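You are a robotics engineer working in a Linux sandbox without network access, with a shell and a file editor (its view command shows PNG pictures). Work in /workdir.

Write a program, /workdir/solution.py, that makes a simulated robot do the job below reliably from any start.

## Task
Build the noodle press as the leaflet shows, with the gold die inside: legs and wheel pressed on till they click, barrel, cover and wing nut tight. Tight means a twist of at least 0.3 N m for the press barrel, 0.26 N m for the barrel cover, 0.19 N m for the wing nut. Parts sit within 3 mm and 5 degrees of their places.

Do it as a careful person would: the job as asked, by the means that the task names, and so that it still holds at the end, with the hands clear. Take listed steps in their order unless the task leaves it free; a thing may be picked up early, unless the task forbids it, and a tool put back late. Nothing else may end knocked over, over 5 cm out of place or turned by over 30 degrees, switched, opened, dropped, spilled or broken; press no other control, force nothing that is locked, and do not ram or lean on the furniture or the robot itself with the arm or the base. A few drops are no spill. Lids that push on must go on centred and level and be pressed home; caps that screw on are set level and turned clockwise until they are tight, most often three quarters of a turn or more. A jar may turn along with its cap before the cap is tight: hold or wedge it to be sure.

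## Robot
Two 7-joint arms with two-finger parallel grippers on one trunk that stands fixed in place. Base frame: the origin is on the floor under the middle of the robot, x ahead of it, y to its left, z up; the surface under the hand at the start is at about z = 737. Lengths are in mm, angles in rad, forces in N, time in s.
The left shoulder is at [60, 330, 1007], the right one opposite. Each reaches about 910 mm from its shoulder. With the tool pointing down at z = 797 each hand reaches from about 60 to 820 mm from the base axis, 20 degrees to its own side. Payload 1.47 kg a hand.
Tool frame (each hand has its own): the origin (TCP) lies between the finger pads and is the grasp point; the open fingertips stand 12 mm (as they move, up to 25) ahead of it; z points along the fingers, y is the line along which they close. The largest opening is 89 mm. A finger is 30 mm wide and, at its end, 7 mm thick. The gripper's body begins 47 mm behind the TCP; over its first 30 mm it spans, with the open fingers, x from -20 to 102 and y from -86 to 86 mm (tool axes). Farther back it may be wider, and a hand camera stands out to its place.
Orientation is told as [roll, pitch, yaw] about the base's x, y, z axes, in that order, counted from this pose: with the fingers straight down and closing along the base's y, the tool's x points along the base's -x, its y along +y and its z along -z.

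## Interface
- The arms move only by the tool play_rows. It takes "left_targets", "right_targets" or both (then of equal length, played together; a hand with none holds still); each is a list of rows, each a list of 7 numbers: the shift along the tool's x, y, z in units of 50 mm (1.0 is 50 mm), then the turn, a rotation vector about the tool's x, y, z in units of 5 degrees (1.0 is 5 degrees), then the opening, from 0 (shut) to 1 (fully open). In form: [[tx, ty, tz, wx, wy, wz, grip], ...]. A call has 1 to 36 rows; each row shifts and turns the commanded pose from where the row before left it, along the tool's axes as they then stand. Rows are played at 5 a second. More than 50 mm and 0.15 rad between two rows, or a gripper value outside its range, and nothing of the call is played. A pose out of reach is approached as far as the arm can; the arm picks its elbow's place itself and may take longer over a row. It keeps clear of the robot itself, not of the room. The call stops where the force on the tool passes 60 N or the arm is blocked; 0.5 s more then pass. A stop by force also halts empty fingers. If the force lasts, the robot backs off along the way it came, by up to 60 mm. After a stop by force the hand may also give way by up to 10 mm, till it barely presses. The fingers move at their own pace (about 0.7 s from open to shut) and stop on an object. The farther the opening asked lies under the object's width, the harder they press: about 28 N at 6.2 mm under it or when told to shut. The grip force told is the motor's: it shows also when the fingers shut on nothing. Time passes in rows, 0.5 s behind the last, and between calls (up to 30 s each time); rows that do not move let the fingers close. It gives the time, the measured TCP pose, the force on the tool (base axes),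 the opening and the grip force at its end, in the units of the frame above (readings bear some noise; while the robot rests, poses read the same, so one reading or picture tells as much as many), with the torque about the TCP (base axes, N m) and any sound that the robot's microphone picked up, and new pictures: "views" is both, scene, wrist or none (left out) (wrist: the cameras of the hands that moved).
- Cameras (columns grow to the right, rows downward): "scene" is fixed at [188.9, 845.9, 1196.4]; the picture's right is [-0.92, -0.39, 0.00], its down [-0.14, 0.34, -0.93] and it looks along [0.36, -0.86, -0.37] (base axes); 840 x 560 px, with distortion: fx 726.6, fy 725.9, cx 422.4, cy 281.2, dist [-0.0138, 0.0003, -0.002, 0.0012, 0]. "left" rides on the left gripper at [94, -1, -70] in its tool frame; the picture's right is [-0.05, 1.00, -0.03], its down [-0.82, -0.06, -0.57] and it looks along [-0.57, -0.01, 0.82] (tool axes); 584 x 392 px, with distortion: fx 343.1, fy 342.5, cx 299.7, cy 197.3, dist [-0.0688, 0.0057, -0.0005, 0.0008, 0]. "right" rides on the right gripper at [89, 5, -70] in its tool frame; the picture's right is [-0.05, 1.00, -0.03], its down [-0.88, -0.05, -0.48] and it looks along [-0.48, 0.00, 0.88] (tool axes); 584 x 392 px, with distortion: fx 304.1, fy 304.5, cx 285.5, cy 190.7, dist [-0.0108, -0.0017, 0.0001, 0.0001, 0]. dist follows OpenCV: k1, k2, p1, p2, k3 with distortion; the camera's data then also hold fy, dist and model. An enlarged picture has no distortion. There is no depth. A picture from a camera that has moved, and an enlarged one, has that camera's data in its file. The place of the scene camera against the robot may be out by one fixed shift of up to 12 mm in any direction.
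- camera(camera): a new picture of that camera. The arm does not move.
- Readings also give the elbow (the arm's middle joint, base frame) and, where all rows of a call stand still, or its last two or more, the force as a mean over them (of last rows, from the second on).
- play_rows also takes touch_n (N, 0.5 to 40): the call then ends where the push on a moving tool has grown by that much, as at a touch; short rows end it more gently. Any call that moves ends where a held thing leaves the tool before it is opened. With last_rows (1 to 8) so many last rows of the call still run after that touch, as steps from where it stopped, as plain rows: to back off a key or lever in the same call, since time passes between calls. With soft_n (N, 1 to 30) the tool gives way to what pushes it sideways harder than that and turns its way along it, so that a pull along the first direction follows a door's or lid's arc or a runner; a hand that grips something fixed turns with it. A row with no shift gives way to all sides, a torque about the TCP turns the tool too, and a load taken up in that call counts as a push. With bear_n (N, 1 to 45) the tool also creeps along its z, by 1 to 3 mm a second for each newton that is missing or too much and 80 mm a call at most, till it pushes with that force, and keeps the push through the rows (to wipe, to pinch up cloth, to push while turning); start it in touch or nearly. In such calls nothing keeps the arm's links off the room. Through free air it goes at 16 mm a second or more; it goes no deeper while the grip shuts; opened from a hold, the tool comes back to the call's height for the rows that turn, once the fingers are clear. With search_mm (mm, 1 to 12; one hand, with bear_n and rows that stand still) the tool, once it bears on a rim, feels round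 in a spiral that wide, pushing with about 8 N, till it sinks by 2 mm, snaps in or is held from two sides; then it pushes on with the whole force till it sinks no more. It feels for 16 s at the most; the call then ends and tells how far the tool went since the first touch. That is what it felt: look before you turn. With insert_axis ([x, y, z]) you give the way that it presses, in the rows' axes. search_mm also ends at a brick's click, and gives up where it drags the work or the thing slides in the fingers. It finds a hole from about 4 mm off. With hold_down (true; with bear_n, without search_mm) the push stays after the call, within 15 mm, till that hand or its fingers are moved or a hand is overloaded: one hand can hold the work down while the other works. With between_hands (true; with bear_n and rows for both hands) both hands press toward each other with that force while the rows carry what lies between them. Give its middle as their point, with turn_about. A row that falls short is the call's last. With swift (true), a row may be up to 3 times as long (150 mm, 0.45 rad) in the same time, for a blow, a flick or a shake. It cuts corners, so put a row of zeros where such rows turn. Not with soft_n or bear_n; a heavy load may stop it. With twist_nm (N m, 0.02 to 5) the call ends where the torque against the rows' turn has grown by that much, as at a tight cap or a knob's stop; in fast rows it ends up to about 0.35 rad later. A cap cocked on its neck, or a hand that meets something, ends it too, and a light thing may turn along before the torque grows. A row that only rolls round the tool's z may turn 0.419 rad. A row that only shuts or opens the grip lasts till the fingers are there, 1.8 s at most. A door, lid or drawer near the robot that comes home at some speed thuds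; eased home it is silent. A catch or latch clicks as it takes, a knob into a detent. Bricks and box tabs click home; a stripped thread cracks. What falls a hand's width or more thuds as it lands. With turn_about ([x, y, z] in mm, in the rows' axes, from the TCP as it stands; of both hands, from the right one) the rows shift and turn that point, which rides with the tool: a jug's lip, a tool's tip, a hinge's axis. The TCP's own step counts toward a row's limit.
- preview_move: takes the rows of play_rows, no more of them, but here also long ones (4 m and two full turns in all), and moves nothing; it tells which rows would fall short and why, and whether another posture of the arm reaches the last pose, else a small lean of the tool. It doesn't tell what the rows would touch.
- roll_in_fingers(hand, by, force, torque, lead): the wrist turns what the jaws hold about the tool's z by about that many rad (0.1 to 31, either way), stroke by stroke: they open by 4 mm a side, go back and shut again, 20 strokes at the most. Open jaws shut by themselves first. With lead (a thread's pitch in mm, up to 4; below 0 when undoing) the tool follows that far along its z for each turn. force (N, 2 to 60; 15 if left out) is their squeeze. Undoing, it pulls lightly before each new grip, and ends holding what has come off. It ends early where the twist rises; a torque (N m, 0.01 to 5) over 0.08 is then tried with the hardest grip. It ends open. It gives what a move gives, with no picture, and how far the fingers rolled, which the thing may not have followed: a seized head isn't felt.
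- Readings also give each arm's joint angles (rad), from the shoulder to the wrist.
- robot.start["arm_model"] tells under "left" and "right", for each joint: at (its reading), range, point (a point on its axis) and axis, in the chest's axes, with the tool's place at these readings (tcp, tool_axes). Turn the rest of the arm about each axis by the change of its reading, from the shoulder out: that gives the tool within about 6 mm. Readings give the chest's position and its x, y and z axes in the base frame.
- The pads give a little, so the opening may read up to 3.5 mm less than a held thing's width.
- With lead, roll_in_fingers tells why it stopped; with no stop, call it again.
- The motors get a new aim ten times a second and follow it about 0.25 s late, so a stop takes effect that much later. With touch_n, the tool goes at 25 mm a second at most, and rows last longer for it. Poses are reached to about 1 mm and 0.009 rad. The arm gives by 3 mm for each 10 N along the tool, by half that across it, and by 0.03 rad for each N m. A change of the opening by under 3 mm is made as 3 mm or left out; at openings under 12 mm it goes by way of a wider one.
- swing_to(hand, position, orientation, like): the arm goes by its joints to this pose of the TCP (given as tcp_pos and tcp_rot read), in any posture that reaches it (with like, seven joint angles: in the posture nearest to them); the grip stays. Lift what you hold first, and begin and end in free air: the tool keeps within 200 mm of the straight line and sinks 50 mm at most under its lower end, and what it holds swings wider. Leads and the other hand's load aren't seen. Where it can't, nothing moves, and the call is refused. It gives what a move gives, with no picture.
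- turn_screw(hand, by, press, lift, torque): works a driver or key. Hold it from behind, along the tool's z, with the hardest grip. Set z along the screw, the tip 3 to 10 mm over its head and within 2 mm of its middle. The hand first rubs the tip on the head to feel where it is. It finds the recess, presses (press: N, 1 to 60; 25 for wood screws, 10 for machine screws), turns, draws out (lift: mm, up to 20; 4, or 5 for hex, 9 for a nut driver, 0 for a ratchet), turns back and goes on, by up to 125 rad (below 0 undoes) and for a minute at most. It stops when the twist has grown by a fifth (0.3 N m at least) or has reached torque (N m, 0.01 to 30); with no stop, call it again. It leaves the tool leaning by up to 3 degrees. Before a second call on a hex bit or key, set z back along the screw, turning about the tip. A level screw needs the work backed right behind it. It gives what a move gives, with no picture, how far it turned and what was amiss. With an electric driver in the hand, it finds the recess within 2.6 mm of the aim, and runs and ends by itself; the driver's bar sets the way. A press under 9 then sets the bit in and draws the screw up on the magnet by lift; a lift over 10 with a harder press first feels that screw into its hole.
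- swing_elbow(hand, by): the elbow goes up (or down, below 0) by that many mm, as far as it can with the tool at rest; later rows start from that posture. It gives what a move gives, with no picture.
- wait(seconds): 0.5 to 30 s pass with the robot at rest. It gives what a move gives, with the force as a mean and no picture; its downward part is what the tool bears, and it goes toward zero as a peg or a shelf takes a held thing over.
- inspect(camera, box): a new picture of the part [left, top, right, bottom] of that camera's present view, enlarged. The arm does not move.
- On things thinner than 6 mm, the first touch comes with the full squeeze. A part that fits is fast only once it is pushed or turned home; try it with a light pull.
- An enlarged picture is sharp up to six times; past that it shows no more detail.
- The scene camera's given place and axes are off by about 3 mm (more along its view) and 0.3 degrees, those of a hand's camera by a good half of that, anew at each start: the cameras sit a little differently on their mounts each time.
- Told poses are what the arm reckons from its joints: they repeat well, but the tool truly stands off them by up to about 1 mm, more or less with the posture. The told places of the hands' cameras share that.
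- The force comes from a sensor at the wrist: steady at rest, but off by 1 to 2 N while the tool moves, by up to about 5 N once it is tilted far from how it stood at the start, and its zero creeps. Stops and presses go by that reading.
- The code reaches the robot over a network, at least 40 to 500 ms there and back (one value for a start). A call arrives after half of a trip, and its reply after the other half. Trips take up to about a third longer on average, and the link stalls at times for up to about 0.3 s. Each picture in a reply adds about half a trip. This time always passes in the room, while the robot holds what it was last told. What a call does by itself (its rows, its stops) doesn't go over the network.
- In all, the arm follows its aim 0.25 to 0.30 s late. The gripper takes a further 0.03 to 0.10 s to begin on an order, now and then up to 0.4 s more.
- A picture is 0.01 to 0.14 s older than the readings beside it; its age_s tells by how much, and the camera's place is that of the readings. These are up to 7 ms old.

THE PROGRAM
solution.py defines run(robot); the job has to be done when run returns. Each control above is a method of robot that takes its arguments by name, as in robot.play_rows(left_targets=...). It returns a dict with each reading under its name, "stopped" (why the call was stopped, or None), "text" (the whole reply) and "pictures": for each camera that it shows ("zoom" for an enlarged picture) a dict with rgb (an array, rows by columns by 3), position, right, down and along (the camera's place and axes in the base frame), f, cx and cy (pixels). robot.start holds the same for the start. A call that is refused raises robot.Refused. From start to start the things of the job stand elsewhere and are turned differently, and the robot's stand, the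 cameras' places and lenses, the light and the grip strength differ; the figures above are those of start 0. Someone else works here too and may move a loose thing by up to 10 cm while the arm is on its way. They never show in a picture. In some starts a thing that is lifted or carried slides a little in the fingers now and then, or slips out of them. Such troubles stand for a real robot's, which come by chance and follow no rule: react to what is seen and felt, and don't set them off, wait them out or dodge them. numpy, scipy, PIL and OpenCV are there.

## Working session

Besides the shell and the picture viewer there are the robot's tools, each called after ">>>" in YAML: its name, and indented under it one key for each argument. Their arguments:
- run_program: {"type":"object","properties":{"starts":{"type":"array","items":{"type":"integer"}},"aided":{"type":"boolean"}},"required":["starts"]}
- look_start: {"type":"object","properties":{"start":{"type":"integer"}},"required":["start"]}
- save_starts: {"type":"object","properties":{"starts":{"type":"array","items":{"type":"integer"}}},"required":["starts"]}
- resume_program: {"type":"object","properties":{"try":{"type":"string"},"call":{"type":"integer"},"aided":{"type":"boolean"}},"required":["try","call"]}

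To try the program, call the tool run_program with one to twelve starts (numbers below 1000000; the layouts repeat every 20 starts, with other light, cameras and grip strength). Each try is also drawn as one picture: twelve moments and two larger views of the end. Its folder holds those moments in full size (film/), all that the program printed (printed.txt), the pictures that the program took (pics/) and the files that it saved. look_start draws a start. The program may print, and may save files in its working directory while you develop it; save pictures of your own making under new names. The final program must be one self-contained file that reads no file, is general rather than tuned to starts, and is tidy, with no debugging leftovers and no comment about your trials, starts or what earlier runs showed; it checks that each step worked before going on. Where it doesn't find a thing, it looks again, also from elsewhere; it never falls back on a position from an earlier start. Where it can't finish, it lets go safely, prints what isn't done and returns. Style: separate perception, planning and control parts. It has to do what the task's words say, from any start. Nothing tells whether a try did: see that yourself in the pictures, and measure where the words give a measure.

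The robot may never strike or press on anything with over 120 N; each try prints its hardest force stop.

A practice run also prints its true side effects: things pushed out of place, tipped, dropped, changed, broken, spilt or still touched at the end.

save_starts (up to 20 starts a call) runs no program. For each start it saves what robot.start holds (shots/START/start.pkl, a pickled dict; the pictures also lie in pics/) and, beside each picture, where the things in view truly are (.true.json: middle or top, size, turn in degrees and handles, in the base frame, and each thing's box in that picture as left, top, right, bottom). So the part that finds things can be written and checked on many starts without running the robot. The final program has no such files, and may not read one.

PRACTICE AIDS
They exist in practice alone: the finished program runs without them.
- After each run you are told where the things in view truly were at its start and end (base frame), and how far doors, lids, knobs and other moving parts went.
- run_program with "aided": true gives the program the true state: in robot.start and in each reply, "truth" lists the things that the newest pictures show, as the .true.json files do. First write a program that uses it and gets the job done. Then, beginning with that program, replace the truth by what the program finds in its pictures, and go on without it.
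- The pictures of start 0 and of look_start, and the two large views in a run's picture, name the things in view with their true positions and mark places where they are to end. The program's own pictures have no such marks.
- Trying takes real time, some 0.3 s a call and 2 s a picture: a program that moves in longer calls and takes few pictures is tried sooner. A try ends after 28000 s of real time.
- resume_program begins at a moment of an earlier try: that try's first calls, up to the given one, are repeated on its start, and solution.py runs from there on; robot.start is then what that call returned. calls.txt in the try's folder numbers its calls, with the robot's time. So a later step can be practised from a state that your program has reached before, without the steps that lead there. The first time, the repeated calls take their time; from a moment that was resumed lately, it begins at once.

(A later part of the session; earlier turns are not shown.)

```bash
cd /workdir && cat dev/harness.py dev/extra.py dev/mk.sh dev/sub.py dev/lg.sh dev/v.py; cat dev/lib.py | head -120; ls dev runs
```

```text
# ---- dev harness ----
import pickle, time, traceback
_L=open('log.txt','w',buffering=1); _S=dict(n=0,truth={},ev=[],t0=time.time(),clock=0,shots=0)
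def _f(v,d=1): return '['+' '.join('%.*f'%(d,x) for x in np.ravel(v))+']'
def _log(*a): print(*a,file=_L)
def _truth(n,t):
    key=n.split()[0] if 'die' in n or 'leg' in n else {'barrel':'press barrel'}.get(n,n)
    c=[k for k in _S['truth'] if key in k['name']]
    return min(c,key=lambda k:norm(k['centre']-t.middle)) if c else None
def _th(n,t):
    if t is None: return 'None'
    k=_truth(n,t); s='%s %.2f %s t%.1f'%(n,t.score,_f(t.middle),t.tilt/DEG)
    return s+(' err%s T%d'%(_f(t.middle-k['centre']),k['tilt']) if k else '')
def _pk(t): return t and (t.shape.name,t.pose.p,t.pose.R,t.scale,t.score)
def _pv(v): return dict(id=v.id,cam=(v.camera.p,v.camera.R),f=v.f,c=v.centre+.5,fingers=[_pk(f) for f in v.fingers])
_EV=open('events.pkl','wb')
def _ev(**k): pickle.dump(dict(k,call=_S['n'],truth=_S['truth']),_EV); _EV.flush()
def _wrap(owner,name):
    def deco(fn):
        old=owner[name] if isinstance(owner,dict) else getattr(owner,name); new=lambda *a,**k:fn(old,*a,**k)
        owner.__setitem__(name,new) if isinstance(owner,dict) else setattr(owner,name,new)
    return deco
@_wrap(Link,'call')
def _(old,self,control,**a):
    try: r=old(self,control,**a)
    except Setback as e: _log('  REFUSED',control,e); raise
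    _S['n']+=1; _S['clock']=self.readings.get('clock',0)
    if control=='inspect': _S['truth']=r.get('truth') or []; return r
    h=a.get('hand') or ('left' if 'left_targets' in a else 'right'); rows=np.array(a.get(h+'_targets',[[0]*7]))
    ex={k:v for k,v in r.items() if not k.startswith(('left_','right_','chest')) and k not in('text','truth','pictures','clock') and v is not None}
    _log('  .',_S['n'],r.get('clock'),control[:4],h[0],len(rows),*['%s=%s'%(k,v if np.isscalar(v) else _f(v)) for k,v in a.items() if 'targets' not in k and k not in('hand','like','orientation','position')],_f(r[h+'_tcp_pos']),_f(r[h+'_tcp_rot'],3),'F',_f(r[h+'_contact_force']),'T',_f(r[h+'_wrist_torque'],2),'w',r[h+'_grip_width'],r[h+'_grip_force'],'q',_f(r[h+'_joint angles']),ex or '')
    return r
@_wrap(Arm,'picture')
def _(old,self,box):
    v=old(self,box); v.id=_S['n']; return v
@_wrap(Setback,'__init__')
def _(old,self,*a): _log('!! SETBACK',*a); _S.setdefault('setbacks',[]).append('%s@%d: %s'%(_S.get('step'),_S['n'],a[0][:60])); old(self,*a)
@_wrap(globals(),'track')
def _(old,g,view,spread,others,reach=6.):
    t=old(g,view,spread,others,reach); n=t.shape.name
    if n in('die','leg'): n=_S['step'] if n in _S['step'] else 'gold die'
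    _log(' track',view.id,_th(n,t),'moved',_f(t.middle-g[0].middle)); _ev(kind='track',name=n,step=_S.get('step'),guess=_pk(g[0]),thing=_pk(t),views=[_pv(view)],others=[_pk(o) for o in others],spread=spread); return t
@_wrap(Scene,'recognise')
def _(old,self,n,g,views):
    t=old(self,n,g,views); _log(' recognise',[v.id for v in views],_th(n,t),'guess',_f(g.middle),t and _f(colour(t,views,self.others(n)[1:]),2)); _ev(kind='recognise',name=n,guess=_pk(g),thing=_pk(t),views=[_pv(v) for v in views],scene={k:_pk(o) for k,o in self.things.items()}); return t
@_wrap(Scene,'identify')
def _(old,self,names,views):
    _ev(kind='identify',names=names,views=[_pv(v) for v in views],scene={k:_pk(o) for k,o in self.things.items()})
    d=old(self,names,views); _log(' identify base',_f(self.base.pose.p),'%.4f'%self.base.scale,[(n,round(self.things[n].score,2)) for n in names if n in self.things],'doubt',[(n,round(t.score,2),_f(t.middle,0)) for n,t in d[:6]]); return d
@_wrap(Lookout,'gauge')
def _(old,self): old(self); _log(' gauge',_f(self.scene.base.pose.p),'%.4f'%self.scene.base.scale)
def _tell(g,t):
    if not g.hand: return 'NONE'
    h=t.pose.inverse()@g.pick; q=g.pick.local(t.point(Z*(GRIPS[t.shape].low+GRIPS[t.shape].high)/2))
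    return '%s cost %.1f lean %.0f x %.0f bite %.1f arc %.0f'%(g.hand,g.cost,np.arctan2(h.R[2,0],-h.R[2,2])/DEG,q[0],fingertip(g.width)-q[2],g.arc/DEG)
@_wrap(Planner,'transfer')
def _(old,self,step,*a):
    _ev(kind='transfer',name=step.name,scene={k:_pk(o) for k,o in self.scene.things.items()})
    g=old(self,step,*a); _log(' plan',_tell(g,self.scene.things[step.name])); return g
@_wrap(Planner,'stroke')
def _(old,self,n,*a,**k): g=old(self,n,*a,**k); _log(' stroke',_tell(g,self.scene.things[n])); return g
@_wrap(Assembly,'insert')
def _(old,self,arm,step,pose):
    _log(' insert to',_f(pose.p)); r=old(self,arm,step,pose); _log(' inserted',r,'off',_f(arm.tool(arm.load.pose.p)-pose(arm.load.pose.p))); return r
@_wrap(Assembly,'persist')
def _(old,self,action,step):
    _S['step']=step.name; _log('==',step.name,action.__name__,'call',_S['n'],'clock',_S['clock'],'real %.0f'%(time.time()-_S['t0']))
    _ev(kind='state',name=step.name,scene={k:_pk(o) for k,o in self.scene.things.items()},cams={h:((a.camera.mount.p,a.camera.mount.R),(a.camera.correction.p,a.camera.correction.R)) for h,a in self.hands.arms.items()})
    return old(self,action,step)
@_wrap(Scene,'is_seated')
def _(old,self,step):
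    r=old(self,step); d=self.things[step.name].middle-self.seat(step).middle
    if norm(d)<30: _log(' seated',r,_f(d))
    return r
@_wrap(globals(),'run')
def _(old,robot):
    try: old(robot)
    except Exception: _log(traceback.format_exc()); print(traceback.format_exc()[-700:])
    print('clock',_S['clock'],'real %.0f'%(time.time()-_S['t0']),'calls',_S['n'],_S.get('setbacks',[])[:12])
ATTEMPTS=3
def _twist(self,centre,arc,torque):
    def go(a,step,**k):
        poses=[self.tool.turned(turn(-b*Z),centre) for b in np.linspace(0,a,int(a/step)+2)[1:]]; return self.play(poses,**k)
    t0=self.read('wrist_torque')[2]; n=int(np.ceil(arc/1.2)); _S['strokes']=_S.get('strokes',0)+(_S['step']=='wing nut')
    for k in range(n):
        st=go(arc/n,.1,bear_n=4,twist_nm=.15)
        if st or abs(self.read('wrist_torque')[2]-t0)>.2:
            _log(' fine'); self.play([],rest=2)
            for j in range(14):
                go(.05 if j<8 else .12,.03,rest=1)
                if abs(self.read('wrist_torque')[2]-t0)>torque: self.play([],rest=5); return True
                if abs(self.joints[6])>2.9: break
            return False
    self.picture([0,0,583,391]); _log(' truth',[(t['name'],t['centre'][2],t['yaw']) for t in _S['truth'] if t['centre'][2]>820])
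    return _S['strokes']>=7
Arm.twist=_twist
#!/bin/bash
cd /workdir; cat src/*.py > solution.py; [ "$1" = final ] || cat dev/harness.py "$@" >> solution.py; python -c "import ast;ast.parse(open('solution.py').read())"; wc -l solution.py
def sub(f,a,b,n=1):
    import glob
    f=f if '/' in f else glob.glob(f'/workdir/src/{f}*.py')[0]
    s=open(f).read(); assert s.count(a)==n,(f,a,s.count(a)); open(f,'w').write(s.replace(a,b))
def between(f,a,b,new):
    """replace from the start of a up to (not including) b"""
    import glob
    f=f if '/' in f else glob.glob(f'/workdir/src/{f}*.py')[0]
    s=open(f).read(); assert s.count(a)==1,(f,a,s.count(a)); i=s.index(a); j=s.index(b,i+len(a)) if b else len(s)
    open(f,'w').write(s[:i]+new+s[j:])
#!/bin/bash
# lg.sh run from-pattern to-pattern : compact log
awk "/$2/,/$3/" /workdir/runs/$1/log.txt | sed -E -e 's/\{?"(right|left) joints allow[^]]*\]\}?,?//; s/ q \[[^]]*\]//; s/the force on the tool changed by as much as was asked/touch/g; s/; the commanded pose now lies on the row.s line, as far along as the tool got//g; s/\((right|left) hand\)//g; s/.stopped in row [0-9]+ .: "[^"]*"//; s/\{.stopped.: "stopped in row/ST/; s/play //'
"""v.py run:id,id ... [-c crop] : pictures of events with the fit drawn"""
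from lib import *
ims=[]; raw='-r' in sys.argv
for a in sys.argv[1:]:
    if ':' not in a: continue
    run,ids=a.split(':'); run=run.replace('s','_start'); E=events(run)
    for i in map(int,ids.split(',')):
        e,v=[(e,v) for e in E if 'views' in e for v in e['views'] if v['id']==i][-1]
        v=eview(run,v); t=e.get('thing') or e.get('guess')
        im=draw(v,[] if raw or not t else [unpack(t)],[unpack(o) for o in e.get('others',[]) if o[0]!='stand'])
        ims.append(cv2.putText(im,f'{run} {i}',(5,15),0,.5,(255,255,0),1))
mont(ims,2 if len(ims)<5 else 3,'/workdir/pics/a.png',1 if len(ims)<5 else .8)
import glob,pickle,sys,time,json,os
sys.path.insert(0,'/workdir/dev')
from mont import mont
from truths import truth
for _f in sorted(glob.glob('/workdir/src/*.py')): exec(compile(open(_f).read(),_f,'exec'))
np.set_printoptions(precision=2,suppress=True,linewidth=170)
def campose(p):
    u,_,v=np.linalg.svd(np.c_[p['right'],p['down'],p['along']]); return Pose(np.array(p['position'],float),u@v)
def draw(view,things,others=(),k=1,crop=None,shift=False):
    im=cv2.resize(view.rgb,None,fx=k,fy=k,interpolation=cv2.INTER_CUBIC)
    for t in things:
        P,T=t.edges(view.camera.p,[*[o for o in others if o is not t],*view.fingers])
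        if not len(P): continue
        u,n=view.trace(t,P,T)
        if shift: u=u+view.best_shift(u,n,6)
        o,w=view.match(u,n); z=view.pixels_per_mm(t.middle)
        for a,b,c in zip(u,o,w):
            if abs(a).max()<5000: cv2.circle(im,tuple(np.rint((a+.5)*k-.5).astype(int).tolist()),1 if k>1 else 0,(0,255,0) if c>0 and abs(b)<max(1,.3*z) else (255,0,255),-1)
    if crop:
        c=view.project(things[0].middle)*k; r=things[0].extent*view.pixels_per_mm(things[0].middle)*k*1.15
        M=np.array([[1,0,r-c[0]],[0,1,r-c[1]]])*crop/2/r; im=cv2.warpAffine(im,M,(crop,crop),flags=cv2.INTER_AREA)
    return im
def logviews(run,tag,cal=None):
    L=pickle.load(open(f'/workdir/runs/{run}/log.pkl','rb')); cal=cal or pickle.load(open('/workdir/dev/cal7.pkl','rb'))
    return [View(p,campose(p)@Pose(cal[h][:3],turn(cal[h][3:]))) for t,h,p,_ in L if t==tag]
def section(v,t,r,h0,h1,res):
    ex=unit(np.cross(t.middle-v.camera.p,t.pose.axis)); xs=np.arange(-r,r,res); hs=np.arange(h1,h0,-res)
    P=t.pose.p+t.scale*(xs[None,:,None]*ex+hs[:,None,None]*t.pose.axis); u=v.project(P).astype(np.float32)
    im=cv2.remap(v.rgb,u[...,0],u[...,1],cv2.INTER_CUBIC); im=(255*(im/255.)**.75).astype(np.uint8)
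    for s in t.shape.solids:
        if isinstance(s,Lathe):
            for a,b in s.profile:
                for sg in(-1,1): cv2.circle(im,(int((sg*a+r)/res+.5),int((h1-b)/res+.5)),1,(0,255,0),-1)
    return im
def xray(t,V,r0,r1,h0,h1,res=.15):
    rs=np.arange(r0,r1,res); hs=np.arange(h1,h0,-res); a=np.linspace(0,2*np.pi,72,endpoint=False); M=0
    for v in V:
        P,T=t.edges(v.camera.p); u,n=v.trace(t,P,T)
        tt=fit(t,[v],freedom([1,1,.01],0,axes=turn_onto(Z,unit(t.middle-v.camera.p))),reach=1.5,slack=.01)
        Rr,H,A=np.meshgrid(rs,hs,a); P=np.c_[(Rr*np.cos(A)).ravel(),(Rr*np.sin(A)).ravel(),H.ravel()]; T=np.c_[-np.sin(A).ravel(),np.cos(A).ravel(),0*H.ravel()]
        u,n=v.trace(tt,P,T); M=M+v.support(u,n,.9).reshape(Rr.shape).mean(2)/len(V)
    M=ndimage.gaussian_filter(M,.7); pk=np.argwhere((M==ndimage.maximum_filter(M,(7,5)))&(M>.27)); pk=sorted(pk.tolist(),key=lambda q:-M[q[0],q[1]])[:12]
    return ' '.join('(%.1f,%.1f):%.2f'%(rs[j],hs[i],M[i,j]) for i,j in pk)
def survey(s):
    d=pickle.load(open(glob.glob(f'/workdir/runs/01[123]_start{s}/survey.pkl')[0],'rb'))
    for e in d['log']: e[2]['rgb']=cv2.imdecode(e[2].pop('png'),1)
    return d
def surveyviews(s,cal=True):
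    d=survey(s); st=d['start']; V={}
    for h in HANDS:
        cam=HandCamera(st['pictures'][h],Pose(np.array(st[h+'_tcp_pos']),Rotation.from_euler('xyz',st[h+'_tcp_rot']).as_matrix()@DOWN))
        E=[e for e in d['log'] if e[0]=='finger' and e[1]==h]
        if cal: assert cam.calibrate([cam.view(e[2],Pose(*e[3]),e[4]) for e in E],Pose(*E[0][3]),E[0][4])
        for e in d['log']:
            if e[1]==h: V.setdefault(e[0],[]).append(cam.view(e[2],Pose(*e[3]),e[4]))
        p=dict(st['pictures'][h]); K=np.array([[p['f'],0,p['cx']-.5],[0,p['fy'],p['cy']-.5],[0,0,1]]); K2=K.copy(); K2[1,1]=p['f']
        p['rgb']=cv2.undistort(p['rgb'],K,np.array(p['dist']),None,K2)
        V.setdefault('start',[]).append(cam.view(p,Pose(np.array(st[h+'_tcp_pos']),Rotation.from_euler('xyz',st[h+'_tcp_rot']).as_matrix()@DOWN),88.8))
    return V,d['truth']
def rims(obs,tol=.3):
    """obs: (view, thing, others) with the thing laid on that view; prints per rim dr, dh and support"""
    S=obs[0][1].shape; G={}
    for v,t,oth in obs:
        eye=t.pose.local(v.camera.p)/t.scale; lines=[]
        for i,so in enumerate(S.solids):
            if isinstance(so,Lathe):
                for rim,(P,T) in zip(so.rims,so.creases(S.step)): lines.append(((i,)+tuple(map(float,rim)),P,T,np.cross(T,Z),Z))
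                for P,T in so.outlines(eye,S.step): q=P-so.at; lines.append(((i,round(float(norm(q[:,:2],axis=1).mean()),2),'side%.0f'%q[:,2].mean()),P,T,unit(q*[1,1,0]),0*Z))
            else:
                ax=so.frame.axis
                for P,T in so.creases(S.step):
                    q=so.frame.local(P); hole=np.ptp(T,axis=0).max()>1; nm='hole%.0f'%(np.ptp(q[:,0])/2) if hole else 'edge%.0f'%(heading(T[0]@so.frame.R)/DEG) if len(P)>3 else 'corner'
                    lines.append(((min(i,2) if S is WHEEL else min(i,1) if S is NUT else i,nm,round(float(q[0,2]),2)),P,T,np.cross(T,ax),ax))
        for key,P,T,out,ax in lines:
            W=t.point(P); k=np.ones(len(P),bool)
            for o in(t,*oth,*v.fingers): k&=~o.hides(W,v.camera.p)
            u,n=v.trace(t,P,T); k&=v.shows(u)
            if k.sum()<1: continue
            z=v.pixels_per_mm(t.middle); o,w=v.match(u[k],n[k]); w=w*np.exp(-.5*(o/max(.8,tol*z))**2); g=pixel_gradients(v,W[k],n[k])@t.pose.R*t.scale
            G.setdefault(key,[]).append(np.c_[(g*out[k]).sum(1)/z,g@ax/z,o/z,w])
    for key,rows in G.items():
        r=np.vstack(rows); w=r[:,3]
        if len(r)<5*len(obs): continue
        x=np.linalg.solve(r[:,:2].T@(r[:,:2]*w[:,None])+np.eye(2)*.02*w.sum()+1e-6*np.eye(2),r[:,:2].T@(w*r[:,2]))
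        print('%s %+.2f %+.2f s%.2f n%d;'%(','.join(map(str,key)),*x,w.mean(),len(r)/len(obs)),end=' ')
    print()
def laid(t,v,oth=()): return fit(t,[v],freedom([2,2,.01],0,axes=turn_onto(Z,unit(t.middle-v.camera.p))),reach=1,others=oth,slack=.01)
def nearest_truth(n,t,T):
    key=n.split()[0] if 'die' in n or 'leg' in n else {'barrel':'press barrel'}.get(n,n)
    c=[k for k in T if key in k['name']]
    if not c: return None,999,0
    k=min(c,key=lambda k:norm(k['centre']-t.middle)); return k,norm(k['centre']-t.middle),t.tilt/DEG-k['tilt']
def unpack(e): return Thing(globals()[e[0].upper()],Pose(e[1],e[2]),e[3],e[4])
def events(run):
    f=open(glob.glob(f'/workdir/runs/{run}'+('' if 'start' in run else '*')+'/events.pkl')[0],'rb'); E=[]
    while True:
        try: E.append(pickle.load(f))
        except EOFError: return E
_PM={}
def eview(run,v):
    d=glob.glob(f'/workdir/runs/{run}' if 'start' in run else f'/workdir/runs/{run}*')[0]
    if d not in _PM:
        ids=[int(l.split()[0]) for l in open(d+'/calls.txt') if 'inspect' in l]
        fs=sorted(glob.glob(d+'/pics/*_zoom.png'),key=lambda f:int(os.path.basename(f).split('_')[0])); _PM[d]=dict(zip(ids,fs))
    rgb=cv2.imread(_PM[d][v['id']])[...,::-1].copy()
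    w=View(dict(rgb=rgb,f=v['f'],cx=v['c'][0],cy=v['c'][1]),Pose(*v['cam']),[unpack(f) for f in v['fingers']]); w.id=v['id']; return w
dev:
a.py
b.py
base.py
bases.pkl
cad.py
cal7.pkl
det.py
ex1.py
ex2.py
extra.py
harness.py
lg.sh
lib.py
m.py
mc.py
mk.sh
mont.py
ortho.py
p.sh
plan.py
scales.pkl
scene0.pkl
scene1.pkl
scene10.pkl
scene11.pkl
scene12.pkl
scene13.pkl
scene14.pkl
scene15.pkl
scene16.pkl
scene17.pkl
scene18.pkl
scene19.pkl
scene2.pkl
scene3.pkl
scene4.pkl
scene5.pkl
scene6.pkl
scene7.pkl
scene8.pkl
scene9.pkl
scenefix0.pkl
scenefix1.pkl
scenefix10.pkl
scenefix11.pkl
scenefix12.pkl
scenefix13.pkl
scenefix14.pkl
scenefix15.pkl
scenefix16.pkl
scenefix2.pkl
sub.py
truths.pkl
truths.py
v.py

runs:
002_start1
003_start0
005_start0
006_start0
007_start2
008_start2
009_start2
010_start2
011_start0
011_start1
011_start3
012_start10
012_start11
012_start12
012_start13
012_start14
012_start2
012_start4
012_start5
012_start6
012_start7
012_start8
012_start9
013_start15
013_start16
013_start17
013_start18
013_start19
014_start9
015_start22
015_start27
015_start29
015_start31
```

```bash
cd /workdir && ls runs/015_start22 | head -20; cat runs/015_start22/printed.txt | tail -30; cat dev/plan.py; cat dev/det.py
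```

```text
calls.txt
events.pkl
film
film.png
log.txt
pics
printed.txt
solution.py
clock 1181.2 real 2577 calls 633 []
from lib import *
SC=pickle.load(open('dev/scales.pkl','rb')); TT=pickle.load(open('dev/truths.pkl','rb'))
def scene(s):
    E=pickle.load(open(f'dev/scene{s}.pkl','rb')); T=TT[s]
    sc=Scene(rescaled(unpack(E['base']),SC[s]))
    f=f'dev/scenefix{s}.pkl'
    if os.path.exists(f): sc.things={n:unpack(e) for n,e in pickle.load(open(f,'rb')).items()}; return sc
    V,_=surveyviews(s); legs=[t for t in T if 'leg' in t['name']]
    for n,st in STEPS.items():
        t=rescaled(unpack(E.get(n) or E['?'+n]),SC[s]); k=legs.pop() if 'leg' in n else nearest_truth(n,t,T)[0]; t=t.shifted(k['centre']-t.middle)
        if k['tilt']==0: t=t.upright()
        if k['name'] in V:
            r=sc.recognise(n,t,V[k['name']]); 0 and print('   near',n,r and (round(r.score,2),(r.middle-k['centre']).round(1),round(r.tilt/DEG),k['tilt'],(r.corners[:,2].min()-sc.base.point(BOARD[1])[2]).round(1)))
            t=r or t
        sc.things[n]=t
    pickle.dump({n:(t.shape.name,t.pose.p,t.pose.R,t.scale,t.score) for n,t in sc.things.items()},open(f,'wb')); return sc
def tell(g,t):
    if not g.hand: return 'NONE'
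    h=t.pose.inverse()@g.pick; q=g.pick.local(t.point(Z*(GRIPS[t.shape].low+GRIPS[t.shape].high)/2))
    return '%s%.0f L%.0f x%.0f b%.0f'%(g.hand[0],g.cost,np.arctan2(h.R[2,0],-h.R[2,2])/DEG,q[0],fingertip(g.width)-q[2])+(' arc%.0f'%(g.arc/DEG) if g.arc else '')
if __name__=='__main__':
  for s in map(int,sys.argv[1:]):
    sc=scene(s); sc.note_stands(); P=Planner(pickle.load(open(f'shots/{s}/start.pkl','rb'))); P.scene=sc; t0=time.time(); out=[]
    for n,st in STEPS.items():
        sc.things[n]=t=sc.above_ground(sc.things[n]); g=P.transfer(st,[]); (g.cost>7.5 or t.tilt>.15) and out.append(n+' '+tell(g,t)); sc.things[n]=t=sc.seat(st)
        if st.twist: g=P.stroke(n,HANDS); g.cost>4.5 and out.append('T '+tell(g,t)); sc.things[n]=t.shifted(-6*Z)
    print(s,round(time.time()-t0),'; '.join(out).replace(' L0','').replace(' L-0','').replace(' x0','').replace(' x-0',''),flush=True)
from lib import *
SC=pickle.load(open('dev/scales.pkl','rb'))
for s in map(int,sys.argv[1:]):
    V,T=surveyviews(s); t0=time.time(); W=V['A']+V['B']
    floor=[t for t in T if t['name']=='press piston'][0]['foot_top_z'][0]
    b=find_base(V['start'],737); b1=fit_base(fit_base(b,W,3),W,1)
    sc=Scene(b1); d=sc.identify(list(STEPS),W)
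    out=[]
    for n,t in list(sc.things.items())[1:]+d:
        k,e,dt=nearest_truth(n,t,T)
        if e>4 or abs(dt)>6 or n not in sc.things: out.append('%s%s %.2f e%.0f/%.0f'%('' if n in sc.things else '?',n,t.score,e,dt))
    print(s,'z %.1f %.1f s %.1f %.1f%%'%(b.pose.p[2]-floor-11*SC[s],b1.pose.p[2]-floor-11*SC[s],100*(b.scale/SC[s]-1),100*(b1.scale/SC[s]-1)),'miss',[n for n in STEPS if n not in sc.things],out[:7],round(time.time()-t0),flush=True)
    pickle.dump({n:(t.shape.name,t.pose.p,t.pose.R,t.scale,t.score) for n,t in list(sc.things.items())+[('?'+n,t) for n,t in d[::-1]]},open(f'dev/scene{s}.pkl','wb'))
```

View /workdir/start0/pics/000_scene.png

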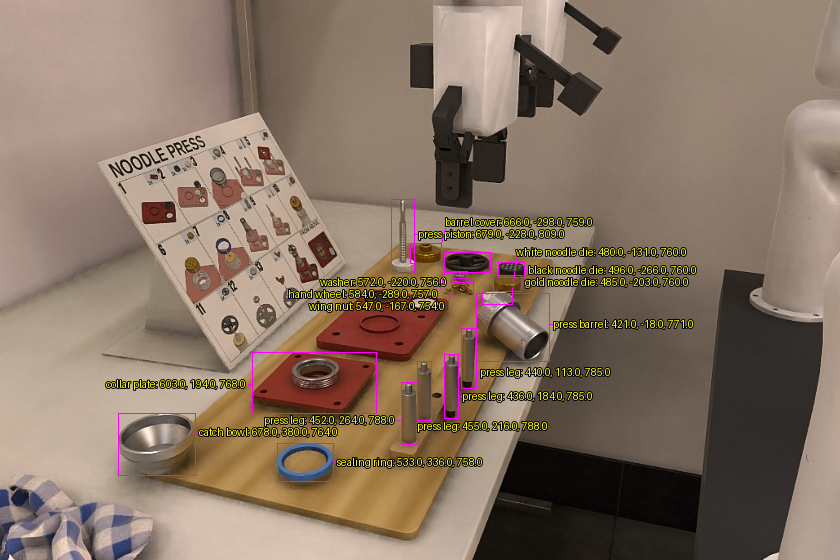

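```bash
cd /workdir && dev/lg.sh 015_start22 '== cover tighten' '== wheel mount' | cut -c1-170 | tail -42; dev/lg.sh 015_start29 '== barrel tighten' '== piston mount' | cut -c1-170 | tail -18
```

```text
  . 464 846.4 l 12 bear_n=4 twist_nm=0.15 [521.3 -52.0 946.9] [0.005 -0.004 2.478] F [-0.4 2.2 3.6] T [-0.18 0.14 0.01] w 58.0 28.3 
  . 465 849.6 l 12 bear_n=4 twist_nm=0.15 [521.0 -52.2 946.5] [0.007 -0.004 1.366] F [-1.3 0.7 3.1] T [0.14 0.00 0.01] w 58.0 28.0 
  . 466 852.8 l 12 bear_n=4 twist_nm=0.15 [520.8 -51.9 946.3] [0.004 -0.007 0.257] F [0.5 -0.3 4.0] T [-0.06 -0.14 0.02] w 58.0 27.9 
 truth [('collar plate', 841.0, -4.0), ('gold noodle die', 853.0, -158.0), ('sealing ring', 855.0, -138.0), ('press piston', 922.0, 94.0), ('press barrel', 882.0, -22.0),
  . 468 854.1 l 1 [520.7 -51.8 946.3] [0.004 -0.007 0.257] F [1.9 -1.9 1.3] T [0.05 -0.04 0.01] w 58.0 28.1 
  . 469 855.3 l 1 [519.8 -51.3 945.4] [0.011 -0.004 0.256] F [-0.3 -0.4 -0.4] T [0.04 -0.05 -0.02] w 69.5 0.1 
 stroke left cost 3.1 lean -0 x 0 bite 0.5 arc 255
  . 470 859.6 l 17 swift=True [521.0 -52.6 945.1] [0.004 0.002 -1.579] F [-0.1 -0.5 -0.8] T [0.06 -0.02 -0.01] w 69.5 0.0 
  . 471 861.5 l 1 [521.3 -52.1 945.4] [0.003 0.000 -1.576] F [-0.1 -0.6 -0.4] T [0.07 -0.03 -0.01] w 57.5 27.5 
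  . 472 864.7 l 12 bear_n=4 twist_nm=0.15 [521.1 -52.0 945.0] [0.003 -0.002 -2.693] F [-4.0 2.2 4.6] T [0.12 0.01 0.02] w 57.5 27.8 
  . 473 867.9 l 12 bear_n=4 twist_nm=0.15 [521.3 -51.5 944.4] [0.007 0.000 2.482] F [-1.6 0.6 2.8] T [0.06 0.06 0.02] w 57.5 27.5 
  . 474 871.1 l 12 bear_n=4 twist_nm=0.15 [521.7 -51.5 944.0] [0.005 -0.002 1.363] F [-0.6 0.0 2.8] T [0.09 0.03 0.01] w 57.5 28.3 
  . 475 874.2 l 12 bear_n=4 twist_nm=0.15 [522.2 -52.3 943.8] [0.005 0.000 0.257] F [-1.6 2.7 2.9] T [-0.14 -0.09 0.01] w 57.5 27.8 
 truth [('collar plate', 841.0, -4.0), ('gold noodle die', 853.0, -158.0), ('sealing ring', 855.0, -137.0), ('press piston', 922.0, 95.0), ('press barrel', 882.0, -22.0),
  . 477 875.6 l 1 [522.0 -52.1 943.8] [0.003 -0.002 0.257] F [2.4 -0.4 1.4] T [0.05 -0.04 -0.04] w 57.5 27.5 
  . 478 876.8 l 1 [520.5 -52.8 942.5] [0.007 -0.002 0.255] F [-0.4 -0.5 -0.2] T [0.06 -0.06 -0.02] w 68.5 0.1 
 stroke left cost 3.1 lean -0 x 0 bite 0.5 arc 255
  . 479 881.1 l 17 swift=True [521.3 -51.6 944.7] [0.000 -0.002 -1.579] F [-0.3 -0.7 -0.1] T [0.08 -0.05 -0.02] w 68.5 0.0 
  . 480 882.8 l 1 [521.5 -51.4 944.4] [0.000 -0.002 -1.583] F [-0.4 -0.6 -0.4] T [0.07 -0.06 -0.01] w 57.2 27.9 
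  . 481 886.0 l 12 bear_n=4 twist_nm=0.15 [522.0 -51.8 944.0] [0.000 0.001 -2.689] F [-2.7 1.6 5.1] T [-0.04 -0.10 0.02] w 57.2 27.9 
  . 482 889.2 l 12 bear_n=4 twist_nm=0.15 [521.9 -52.3 943.6] [0.004 0.000 2.482] F [0.3 0.0 3.3] T [-0.04 -0.06 0.02] w 57.2 27.4 
  . 483 892.4 l 12 bear_n=4 twist_nm=0.15 [521.2 -52.7 943.5] [0.002 -0.002 1.368] F [1.4 -0.5 3.1] T [0.12 0.07 0.01] w 57.2 27.7 
  . 484 895.5 l 12 bear_n=4 twist_nm=0.15 [519.7 -52.0 942.8] [0.002 -0.005 0.256] F [0.6 0.6 3.5] T [-0.03 -0.13 0.01] w 57.2 27.4 
 truth [('collar plate', 841.0, -4.0), ('gold noodle die', 853.0, -158.0), ('sealing ring', 855.0, -138.0), ('press piston', 922.0, 94.0), ('press barrel', 882.0, -22.0),
  . 486 897.5 l 1 [519.7 -52.0 942.8] [0.002 -0.004 0.256] F [-0.3 -0.1 -0.5] T [0.01 -0.04 -0.01] w 68.8 0.1 
 stroke left cost 3.1 lean 0 x -0 bite 0.5 arc 255
  . 487 901.8 l 17 swift=True [520.0 -51.6 938.9] [-0.005 0.002 -1.569] F [-0.3 -0.3 -0.7] T [0.04 -0.05 -0.02] w 68.8 0.2 
  . 488 903.5 l 1 [520.3 -51.7 939.4] [-0.003 0.002 -1.571] F [-0.4 -0.8 -0.6] T [0.11 -0.09 -0.01] w 58.0 27.7 
  . 489 906.3 l 12 bear_n=4 twist_nm=0.15 [520.5 -51.7 939.1] [-0.004 0.000 -2.328] F [-0.4 -0.7 0.1] T [0.09 -0.06 -0.07] w 58.0 28.4 {'stopped': 'stopped in row 9 : the
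 fine
  . 490 907.5 l 2 [520.5 -51.7 939.1] [-0.004 0.000 -2.328] F [-0.4 -0.5 -0.1] T [0.07 -0.07 -0.08] w 58.0 27.4 
  . 491 908.9 l 3 [520.5 -51.5 939.2] [-0.003 0.000 -2.368] F [-0.4 -0.5 -0.4] T [0.07 -0.07 0.17] w 58.0 27.5 
  . 492 910.2 l 3 [520.5 -51.5 939.2] [-0.002 0.000 -2.421] F [-0.1 -0.4 -0.5] T [0.05 -0.03 0.19] w 58.0 27.4 
  . 493 911.6 l 3 [520.5 -51.4 939.2] [-0.002 0.000 -2.466] F [-0.4 -0.7 -0.5] T [0.06 -0.05 0.22] w 58.0 27.6 
  . 494 913.0 l 3 [520.8 -51.2 939.1] [-0.002 0.000 -2.517] F [-0.1 -0.4 -0.6] T [0.04 -0.06 0.21] w 58.0 28.0 
  . 495 914.4 l 3 [520.8 -51.2 939.1] [-0.002 0.000 -2.569] F [-0.4 -0.3 -0.3] T [0.05 -0.09 0.23] w 58.0 28.2 
  . 496 915.7 l 3 [521.0 -51.1 939.0] [-0.002 0.000 -2.606] F [1.0 0.5 -0.4] T [0.10 -0.03 0.46] w 58.0 27.9 
  . 497 917.5 l 5 [520.9 -51.2 939.0] [-0.002 0.002 -2.611] F [1.4 1.4 -0.8] T [0.08 -0.05 0.43] w 58.0 27.8 
  . 498 918.7 l 1 [520.4 -51.8 939.0] [-0.002 0.000 -2.625] F [-0.3 -0.6 -0.6] T [0.07 -0.05 -0.01] w 69.5 0.1 
  . 499 920.7 l 6 [520.5 -51.2 994.0] [-0.002 0.000 -2.627] F [-0.3 -0.7 -0.6] T [0.09 -0.05 -0.02] w 69.5 0.1 
 track 500 cover 0.81 [520.4 -51.8 925.7] t0.4 err[-0.6 0.2 -1.3] T0 moved [-0.7 -0.2 -1.1]
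== wheel mount call 500 clock 920.7 real 1887
  . 359 588.7 r 1 [550.0 -189.7 892.9] [0.007 0.007 1.026] F [0.0 0.0 -0.2] T [-0.03 0.01 0.00] w 60.5 0.0 
 stroke right cost 3.2 lean -0 x -0 bite 9.0 arc 270
  . 360 593.1 r 18 swift=True [551.5 -191.0 894.2] [0.003 0.007 -0.541] F [-0.1 0.0 -0.2] T [-0.02 0.03 0.01] w 60.5 0.0 
  . 361 594.9 r 1 [551.6 -191.0 894.5] [0.004 0.005 -0.543] F [0.0 0.0 -0.3] T [-0.02 0.04 0.00] w 49.9 28.1 
  . 362 595.9 r 12 bear_n=4 twist_nm=0.15 [552.2 -190.1 894.4] [0.003 0.005 -0.590] F [1.3 1.6 -0.3] T [-0.06 0.01 -0.21] w 49.9 27.8 {'stopped': 'stopped in row 2 : the 
 fine
  . 363 597.0 r 2 [552.2 -190.2 894.4] [0.003 0.005 -0.590] F [1.7 2.0 -0.2] T [-0.05 0.01 -0.20] w 49.9 27.8 
  . 364 598.2 r 3 [551.7 -190.6 894.4] [0.004 0.005 -0.630] F [1.2 1.0 -0.3] T [-0.06 0.01 0.23] w 49.9 27.9 
  . 365 599.5 r 3 [552.0 -190.4 894.4] [0.004 0.005 -0.675] F [0.9 0.6 0.0] T [-0.03 0.02 0.24] w 49.9 28.0 
  . 366 600.8 r 3 [552.1 -190.2 894.4] [0.003 0.006 -0.726] F [2.4 1.6 -0.2] T [-0.07 0.02 0.31] w 49.9 27.8 
  . 367 602.0 r 3 [552.1 -190.2 894.3] [0.003 0.005 -0.778] F [2.6 1.7 -0.4] T [-0.09 0.03 0.36] w 49.9 27.7 
  . 368 603.3 r 3 [552.1 -190.2 894.3] [0.004 0.005 -0.824] F [2.7 1.5 -0.4] T [-0.07 0.05 0.41] w 49.9 27.9 
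  . 369 604.6 r 3 [552.0 -190.2 894.3] [0.003 0.005 -0.871] F [2.7 1.7 -0.3] T [-0.08 0.05 0.46] w 49.9 27.5 
  . 370 606.2 r 5 [552.0 -190.2 894.3] [0.003 0.005 -0.871] F [2.7 1.7 -0.3] T [-0.07 0.04 0.45] w 49.9 27.6 
  . 371 607.3 r 1 [551.7 -190.7 894.4] [0.003 0.005 -0.888] F [0.0 0.1 -0.5] T [-0.03 0.01 0.01] w 60.5 0.0 
  . 372 609.2 r 6 [551.8 -191.2 949.4] [0.003 0.005 -0.888] F [-0.3 0.2 -0.3] T [-0.04 -0.02 0.00] w 60.5 0.0 
 track 373 barrel 0.76 [551.9 -190.7 867.4] t0.1 err[-0.1 -1.7 0.4] T0 moved [0.5 -0.5 1.0]
== piston mount call 373 clock 609.2 real 1082
```

```bash
cd /workdir && dev/lg.sh 015_start22 '== wheel mount' '== washer mount' | cut -c1-170 | tail -32; dev/lg.sh 015_start22 '== wing nut tighten' 'zzz' | cut -c1-170 | head -24
```

```text
  . 501 926.0 l 16 [309.5 429.0 1085.5] [0.004 0.000 -3.141] F [-0.4 -0.4 -0.4] T [0.05 -0.05 -0.01] w 69.5 0.1 
  . 502 928.3 swin l 1 [310.0 430.5 1086.7] [0.004 0.000 -3.141] F [-0.2 -0.4 -0.6] T [0.05 -0.03 -0.01] w 69.5 0.0 
  . 503 931.1 r 10 [479.3 -373.5 902.4] [0.000 -0.004 -3.140] F [-0.2 -0.3 -0.1] T [0.03 -0.02 -0.02] w 69.5 0.0 
  . 505 935.2 r 14 [446.4 -397.6 902.1] [-0.004 0.004 1.569] F [0.1 -0.2 0.2] T [0.04 0.02 -0.01] w 69.2 0.0 
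 recognise [504, 506] wheel 0.86 [451.1 -369.9 769.9] t0.1 err[0.1 0.1 0.9] T0 guess [451.3 -369.2 769.7] [-0.18 0.27 -0.85]
 plan right cost 3.6 lean -0 x 0 bite 3.5 arc 0
  . 507 939.7 r 12 [451.3 -369.5 851.0] [-0.004 0.000 2.941] F [-0.2 -0.2 0.0] T [0.04 -0.03 -0.02] w 37.2 0.0 
 track 508 wheel 0.86 [451.2 -369.5 769.6] t0.2 err[0.2 0.5 0.6] T0 moved [0.1 0.4 -0.6]
  . 509 941.3 r 2 [451.4 -369.0 839.7] [-0.004 0.000 2.932] F [-0.2 -0.3 -0.2] T [0.04 -0.02 -0.02] w 37.2 0.1 
  . 510 943.9 r 9 touch_n=6 [450.5 -370.1 794.6] [0.000 0.007 2.939] F [-0.3 -0.3 -0.1] T [0.04 -0.03 -0.02] w 37.2 0.0 
  . 511 945.2 r 1 [450.8 -370.2 795.0] [0.000 0.007 2.939] F [0.0 -0.5 0.4] T [0.03 -0.02 -0.01] w 26.5 28.2 
  . 512 946.8 r 4 [450.5 -370.7 817.0] [0.000 0.007 2.939] F [-0.2 -0.2 -0.4] T [0.03 -0.02 -0.02] w 26.5 27.9 
  . 513 952.7 r 25 [522.6 -49.9 1055.8] [-0.002 -0.002 -2.691] F [-0.1 -0.1 -0.5] T [0.02 -0.01 -0.02] w 26.5 28.2 
 track 514 wheel 0.82 [522.6 -50.1 1029.9] t0.6 err[-0.4 -0.1 -0.1] T1 moved [0.0 -0.2 -0.4]
 track 515 cover 0.79 [520.6 -51.3 926.9] t0.4 err[-0.4 0.7 -0.1] T0 moved [0.1 0.4 1.2]
 track 516 piston 0.63 [521.8 -50.9 924.5] t0.0 err[0.8 1.1 2.5] T0 moved [0.3 -0.3 -0.0]
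 insert to [521.6 -50.6 984.4]
  . 517 955.2 r 2 [521.9 -51.0 1040.8] [0.007 0.002 -2.691] F [-0.1 -0.3 -0.1] T [0.05 -0.02 -0.01] w 26.5 28.0 
  . 518 956.6 r 3 [521.5 -50.1 1026.3] [0.007 0.002 -2.691] F [0.0 -0.7 -0.5] T [0.11 0.00 -0.01] w 26.5 28.2 
  . 519 957.8 r 2 [522.5 -50.9 1026.1] [0.007 0.000 -2.691] F [-0.2 -0.6 -0.5] T [0.09 -0.03 -0.01] w 26.5 27.9 
  . 520 958.9 r 2 [521.4 -50.0 1026.1] [0.007 0.002 -2.691] F [-0.2 -0.5 -0.3] T [0.08 -0.02 -0.01] w 26.5 27.8 
  . 521 960.1 r 2 [520.9 -51.2 1025.9] [0.007 0.002 -2.691] F [-0.1 -0.7 -0.5] T [0.11 -0.01 -0.01] w 26.5 27.8 
  . 522 966.9 r 35 touch_n=3 [521.9 -50.8 984.6] [0.007 0.002 -2.691] F [-0.4 -0.4 0.4] T [0.08 -0.02 -0.02] w 26.5 27.9 ST 30 : touch",  }
  . 523 969.0 r 8 touch_n=10 [521.6 -50.8 983.7] [0.007 0.000 -2.691] F [-1.1 -1.1 -0.3] T [0.06 0.01 -0.01] w 26.5 28.1 ST 7 : touch",  'heard': 'snap', }
 inserted True off [-0.2 -0.3 -0.7]
  . 524 970.2 r 1 [521.7 -50.9 983.7] [0.004 0.007 -2.692] F [-0.1 -0.5 -0.2] T [0.08 -0.02 -0.02] w 37.2 0.0 
  . 525 972.4 r 7 [521.7 -51.1 1049.0] [0.004 0.007 -2.692] F [-0.3 -0.2 -0.1] T [0.03 -0.03 -0.02] w 37.2 0.1 
 track 526 cover 0.71 [520.4 -51.0 927.0] t0.4 err[-0.6 1.0 0.0] T0 moved [-0.1 0.3 0.2]
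 track 527 piston 0.72 [522.0 -50.7 924.6] t0.0 err[1.0 1.3 2.6] T0 moved [0.3 -0.0 -0.0]
 track 528 wheel 0.85 [521.0 -51.2 958.2] t0.2 err[-0.0 0.8 0.2] T0 moved [-1.2 -0.6 -0.5]
 seated True [-1.2 -0.6 -0.5]
== washer mount call 528 clock 972.4 real 1964
== wing nut tighten call 571 clock 1053.8 real 2077
 stroke left cost 3.5 lean 0 x 0 bite 5.5 arc 225
  . 572 1058.5 l 14 [521.3 -50.0 1066.2] [0.000 0.000 -2.215] F [0.0 -0.5 -0.6] T [0.06 -0.01 -0.02] w 45.2 0.0 
 track 573 nut 0.77 [520.1 -51.9 988.7] t0.6 err[-0.9 -0.9 -1.3] T0 moved [-1.4 -1.8 1.2]
  . 574 1060.2 l 2 [520.6 -52.2 1056.8] [-0.002 0.000 -2.206] F [-0.2 -0.4 -0.9] T [0.04 -0.03 -0.02] w 45.2 0.0 
  . 575 1062.7 l 9 touch_n=6 [520.0 -51.2 1011.8] [-0.002 0.000 -2.213] F [-0.4 -0.6 -0.9] T [0.08 -0.08 -0.01] w 45.2 0.1 
  . 576 1064.5 l 1 [519.9 -51.3 1012.1] [-0.002 -0.001 -2.215] F [-0.3 -1.0 -0.7] T [0.12 -0.06 -0.01] w 37.2 27.5 
  . 577 1067.2 l 10 bear_n=4 twist_nm=0.15 [520.1 -51.3 1011.9] [-0.003 0.007 3.089] F [-0.8 0.3 3.5] T [0.11 0.00 0.00] w 37.2 27.8 
  . 578 1070.0 l 10 bear_n=4 twist_nm=0.15 [521.3 -51.6 1011.9] [-0.001 0.005 2.109] F [-0.9 0.1 3.1] T [0.13 -0.01 -0.01] w 37.2 27.9 
  . 579 1072.8 l 10 bear_n=4 twist_nm=0.15 [521.5 -51.6 1011.7] [-0.004 0.005 1.126] F [-0.5 0.9 4.0] T [0.15 0.03 -0.01] w 37.2 27.8 
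  . 580 1075.6 l 10 bear_n=4 twist_nm=0.15 [521.9 -52.7 1011.7] [0.002 0.008 0.143] F [0.1 1.3 3.7] T [0.20 0.02 -0.01] w 37.2 27.0 
 truth [('collar plate', 841.0, -5.0), ('gold noodle die', 853.0, -159.0), ('sealing ring', 855.0, -138.0), ('press piston', 922.0, 89.0), ('washer', 970.0, -34.0), ('pre
  . 582 1077.0 l 1 [521.8 -52.8 1011.7] [0.002 0.007 0.143] F [1.0 1.1 1.9] T [0.18 -0.01 -0.01] w 37.2 27.6 
  . 583 1078.1 l 1 [520.9 -53.6 1010.6] [-0.004 0.014 0.143] F [-0.3 -0.7 -0.6] T [0.09 -0.06 -0.02] w 48.5 0.2 
 stroke left cost 4.3 lean -1 x -0 bite 5.5 arc 180
  . 584 1081.6 l 12 swift=True [521.0 -51.9 1011.5] [-0.003 0.002 -2.983] F [-0.1 -0.6 -0.3] T [0.07 -0.02 -0.02] w 48.8 0.1 
  . 585 1083.0 l 1 [521.0 -51.8 1011.3] [-0.003 0.002 -2.984] F [-0.2 -0.6 -0.5] T [0.09 -0.03 -0.02] w 37.2 28.3 
  . 586 1086.0 l 11 bear_n=4 twist_nm=0.15 [520.2 -52.0 1011.0] [-0.009 0.009 2.253] F [-0.3 0.4 4.3] T [0.12 0.02 -0.01] w 37.2 28.5 
  . 587 1088.9 l 11 bear_n=4 twist_nm=0.15 [521.0 -51.7 1011.1] [-0.007 0.009 1.208] F [-0.1 0.5 4.0] T [0.14 0.05 -0.01] w 37.2 27.7 
  . 588 1092.0 l 11 bear_n=4 twist_nm=0.15 [520.7 -52.1 1011.1] [-0.007 0.012 0.161] F [0.8 1.1 4.4] T [0.13 0.02 -0.01] w 37.2 27.7 
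 truth [('collar plate', 841.0, -5.0), ('gold noodle die', 853.0, -159.0), ('sealing ring', 855.0, -138.0), ('press piston', 922.0, 84.0), ('washer', 970.0, -39.0), ('pre
  . 590 1093.3 l 1 [520.7 -52.2 1011.1] [-0.005 0.010 0.160] F [1.2 0.4 1.9] T [0.15 -0.05 -0.02] w 37.2 27.9 
  . 591 1094.5 l 1 [520.0 -53.0 1009.7] [-0.005 0.010 0.160] F [0.1 -0.7 -0.5] T [0.09 0.00 -0.02] w 48.5 0.0 
 stroke left cost 4.3 lean 1 x 0 bite 5.5 arc 180
```

```bash
cd /workdir && export OMP_NUM_THREADS=1 OPENBLAS_NUM_THREADS=1; dev/lg.sh 015_start31 '== barrel mount' 'zzz' | cut -c1-170 | grep -v '^  \.' | head -30;  dev/lg.sh 015_start27 '== wing nut mount' 'zzz' | cut -c1-170 | grep -v '^  \.' | head -30; dev/lg.sh 015_start29 '== wing nut mount' '== wing nut tighten' | cut -c1-170 | grep -v '^  \.' | head -40
```

```text
== barrel mount call 318 clock 614.5 real 693
 recognise [322, 324] barrel 0.66 [610.7 -226.2 770.4] t97.0 err[-0.3 0.8 0.4] T97 guess [610.0 -229.3 770.8] [-0.14 0.24 -0.11]
 plan left cost 8.1 lean -70 x 0 bite 9.0 arc 0
 track 328 barrel 0.63 [614.1 -228.0 769.8] t97.0 err[3.1 -1.0 -0.2] T97 moved [3.5 -1.8 -1.8]
 track 334 barrel 0.62 [553.3 -55.3 917.0] t0.6 err[0.3 0.7 0.0] T0 moved [-0.4 0.3 3.3]
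 track 335 plate 0.00 [554.8 -55.1 821.5] t0.0 err[-0.2 -0.1 0.5] T0 moved [0.0 0.0 0.0]
!! SETBACK the collar plate is not where it was
 recognise [341, 343] barrel 0.68 [606.6 -244.8 769.3] t96.5 err[-0.4 0.2 0.3] T97 guess [611.3 -227.0 769.4] [-0.14 0.25 -0.18]
 plan left cost 8.2 lean -70 x 12 bite 4.6 arc 0
 track 346 barrel 0.70 [606.4 -245.7 769.2] t97.0 err[-0.6 -0.7 0.2] T97 moved [-0.2 -1.0 -2.1]
 track 352 barrel 0.63 [554.3 -54.5 913.7] t0.1 err[-0.7 0.5 0.7] T0 moved [-0.2 0.3 0.6]
 track 353 plate 0.00 [554.8 -55.1 821.5] t0.0 err[-0.2 -0.1 0.5] T0 moved [0.0 0.0 0.0]
!! SETBACK the collar plate is not where it was
 recognise [360, 362] barrel 0.66 [607.3 -245.0 770.1] t96.9 err[-0.7 -0.0 0.1] T97 guess [606.4 -245.5 769.2] [-0.14 0.26 -0.06]
 plan left cost 8.3 lean -70 x 12 bite 4.6 arc 0
 track 365 barrel 0.52 [610.2 -246.3 769.6] t96.9 err[2.2 -1.3 -0.4] T97 moved [2.9 -1.2 -2.0]
 track 371 barrel 0.60 [556.9 -54.6 914.0] t0.4 err[0.9 0.4 -3.0] T1 moved [0.7 0.7 -0.1]
 track 372 plate 0.00 [554.8 -55.1 821.5] t0.0 err[-0.2 -0.1 0.5] T0 moved [0.0 0.0 0.0]
!! SETBACK the collar plate is not where it was
== wing nut mount call 557 clock 978.9 real 2213
 recognise [560, 562] wing nut 0.81 [392.2 32.9 755.3] t90.7 err[0.2 0.9 -1.7] T90 guess [390.8 34.2 755.7] [0.08 -0.40 -0.37]
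 plan left cost 20.7 lean -70 x -8 bite 3.5 arc 0
 track 564 nut 0.86 [391.3 32.5 756.8] t90.0 err[-0.7 0.5 -0.2] T90 moved [-0.9 -0.4 -2.5]
!! SETBACK the fingers missed it
 recognise [571, 573] wing nut 0.64 [396.3 27.3 756.2] t90.8 err[0.3 0.3 -0.8] T90 guess [391.3 32.5 756.8] [0.10 -0.42 -0.49]
 plan right cost 11.6 lean 90 x 0 bite 5.5 arc 0
 track 576 nut 0.64 [396.9 27.2 757.0] t90.5 err[0.9 0.2 -0.0] T90 moved [0.7 -0.1 -2.4]
!! SETBACK the fingers missed it
 recognise [584, 586] wing nut 0.81 [393.7 26.2 753.6] t117.2 err[1.7 0.2 -2.4] T119 guess [396.9 27.2 757.0] [0.07 -0.40 -0.28]
 plan NONE
!! SETBACK no hand can get at it
== wing nut mount call 545 clock 927.4 real 2201
 recognise [547, 549] wing nut 0.79 [391.0 -263.5 748.1] t90.8 err[-1.0 -0.5 -0.9] T90 guess [391.8 -261.3 749.5] [0.06 -0.81 -0.57]
 plan right cost 20.4 lean 70 x 8 bite 3.5 arc 0
 track 551 nut 0.82 [391.7 -262.1 749.0] t90.8 err[-0.3 0.9 0.0] T90 moved [0.6 1.3 -1.3]
!! SETBACK the fingers missed it
 recognise [558, 560] wing nut 0.83 [381.0 -263.8 746.7] t89.9 err[-2.0 -0.8 -2.3] T90 guess [391.7 -262.1 749.0] [0.04 -0.78 -0.47]
 plan left cost 11.0 lean 90 x 0 bite 5.5 arc 0
 track 563 nut 0.82 [382.6 -262.2 748.5] t90.0 err[-0.4 0.8 -0.5] T90 moved [1.6 1.6 -1.9]
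 track 569 nut 0.82 [550.9 -190.6 1016.4] t1.2 err[-1.1 -1.6 -1.6] T1 moved [0.3 -0.6 -0.3]
 track 570 wheel 0.79 [550.2 -190.4 943.5] t0.0 err[-0.8 -1.4 -0.5] T0 moved [0.2 -0.0 -0.8]
 insert to [555.8 -171.2 980.7]
 inserted True off [-0.1 -0.1 -0.5]
 track 578 wheel 0.80 [552.0 -190.3 943.2] t0.0 err[0.0 -1.3 -0.8] T0 moved [1.8 0.1 -0.3]
 track 579 nut 0.77 [552.2 -190.2 973.7] t0.4 err[0.2 -1.2 -1.3] T0 moved [0.2 0.0 -0.1]
 seated True [0.2 0.0 -0.1]
== wing nut tighten call 579 clock 991.3 real 2286
```

```bash
cd /workdir && export OMP_NUM_THREADS=1 OPENBLAS_NUM_THREADS=1; python dev/v.py 015s27:576,586 015s29:563,569
```

```text
(no output)
```

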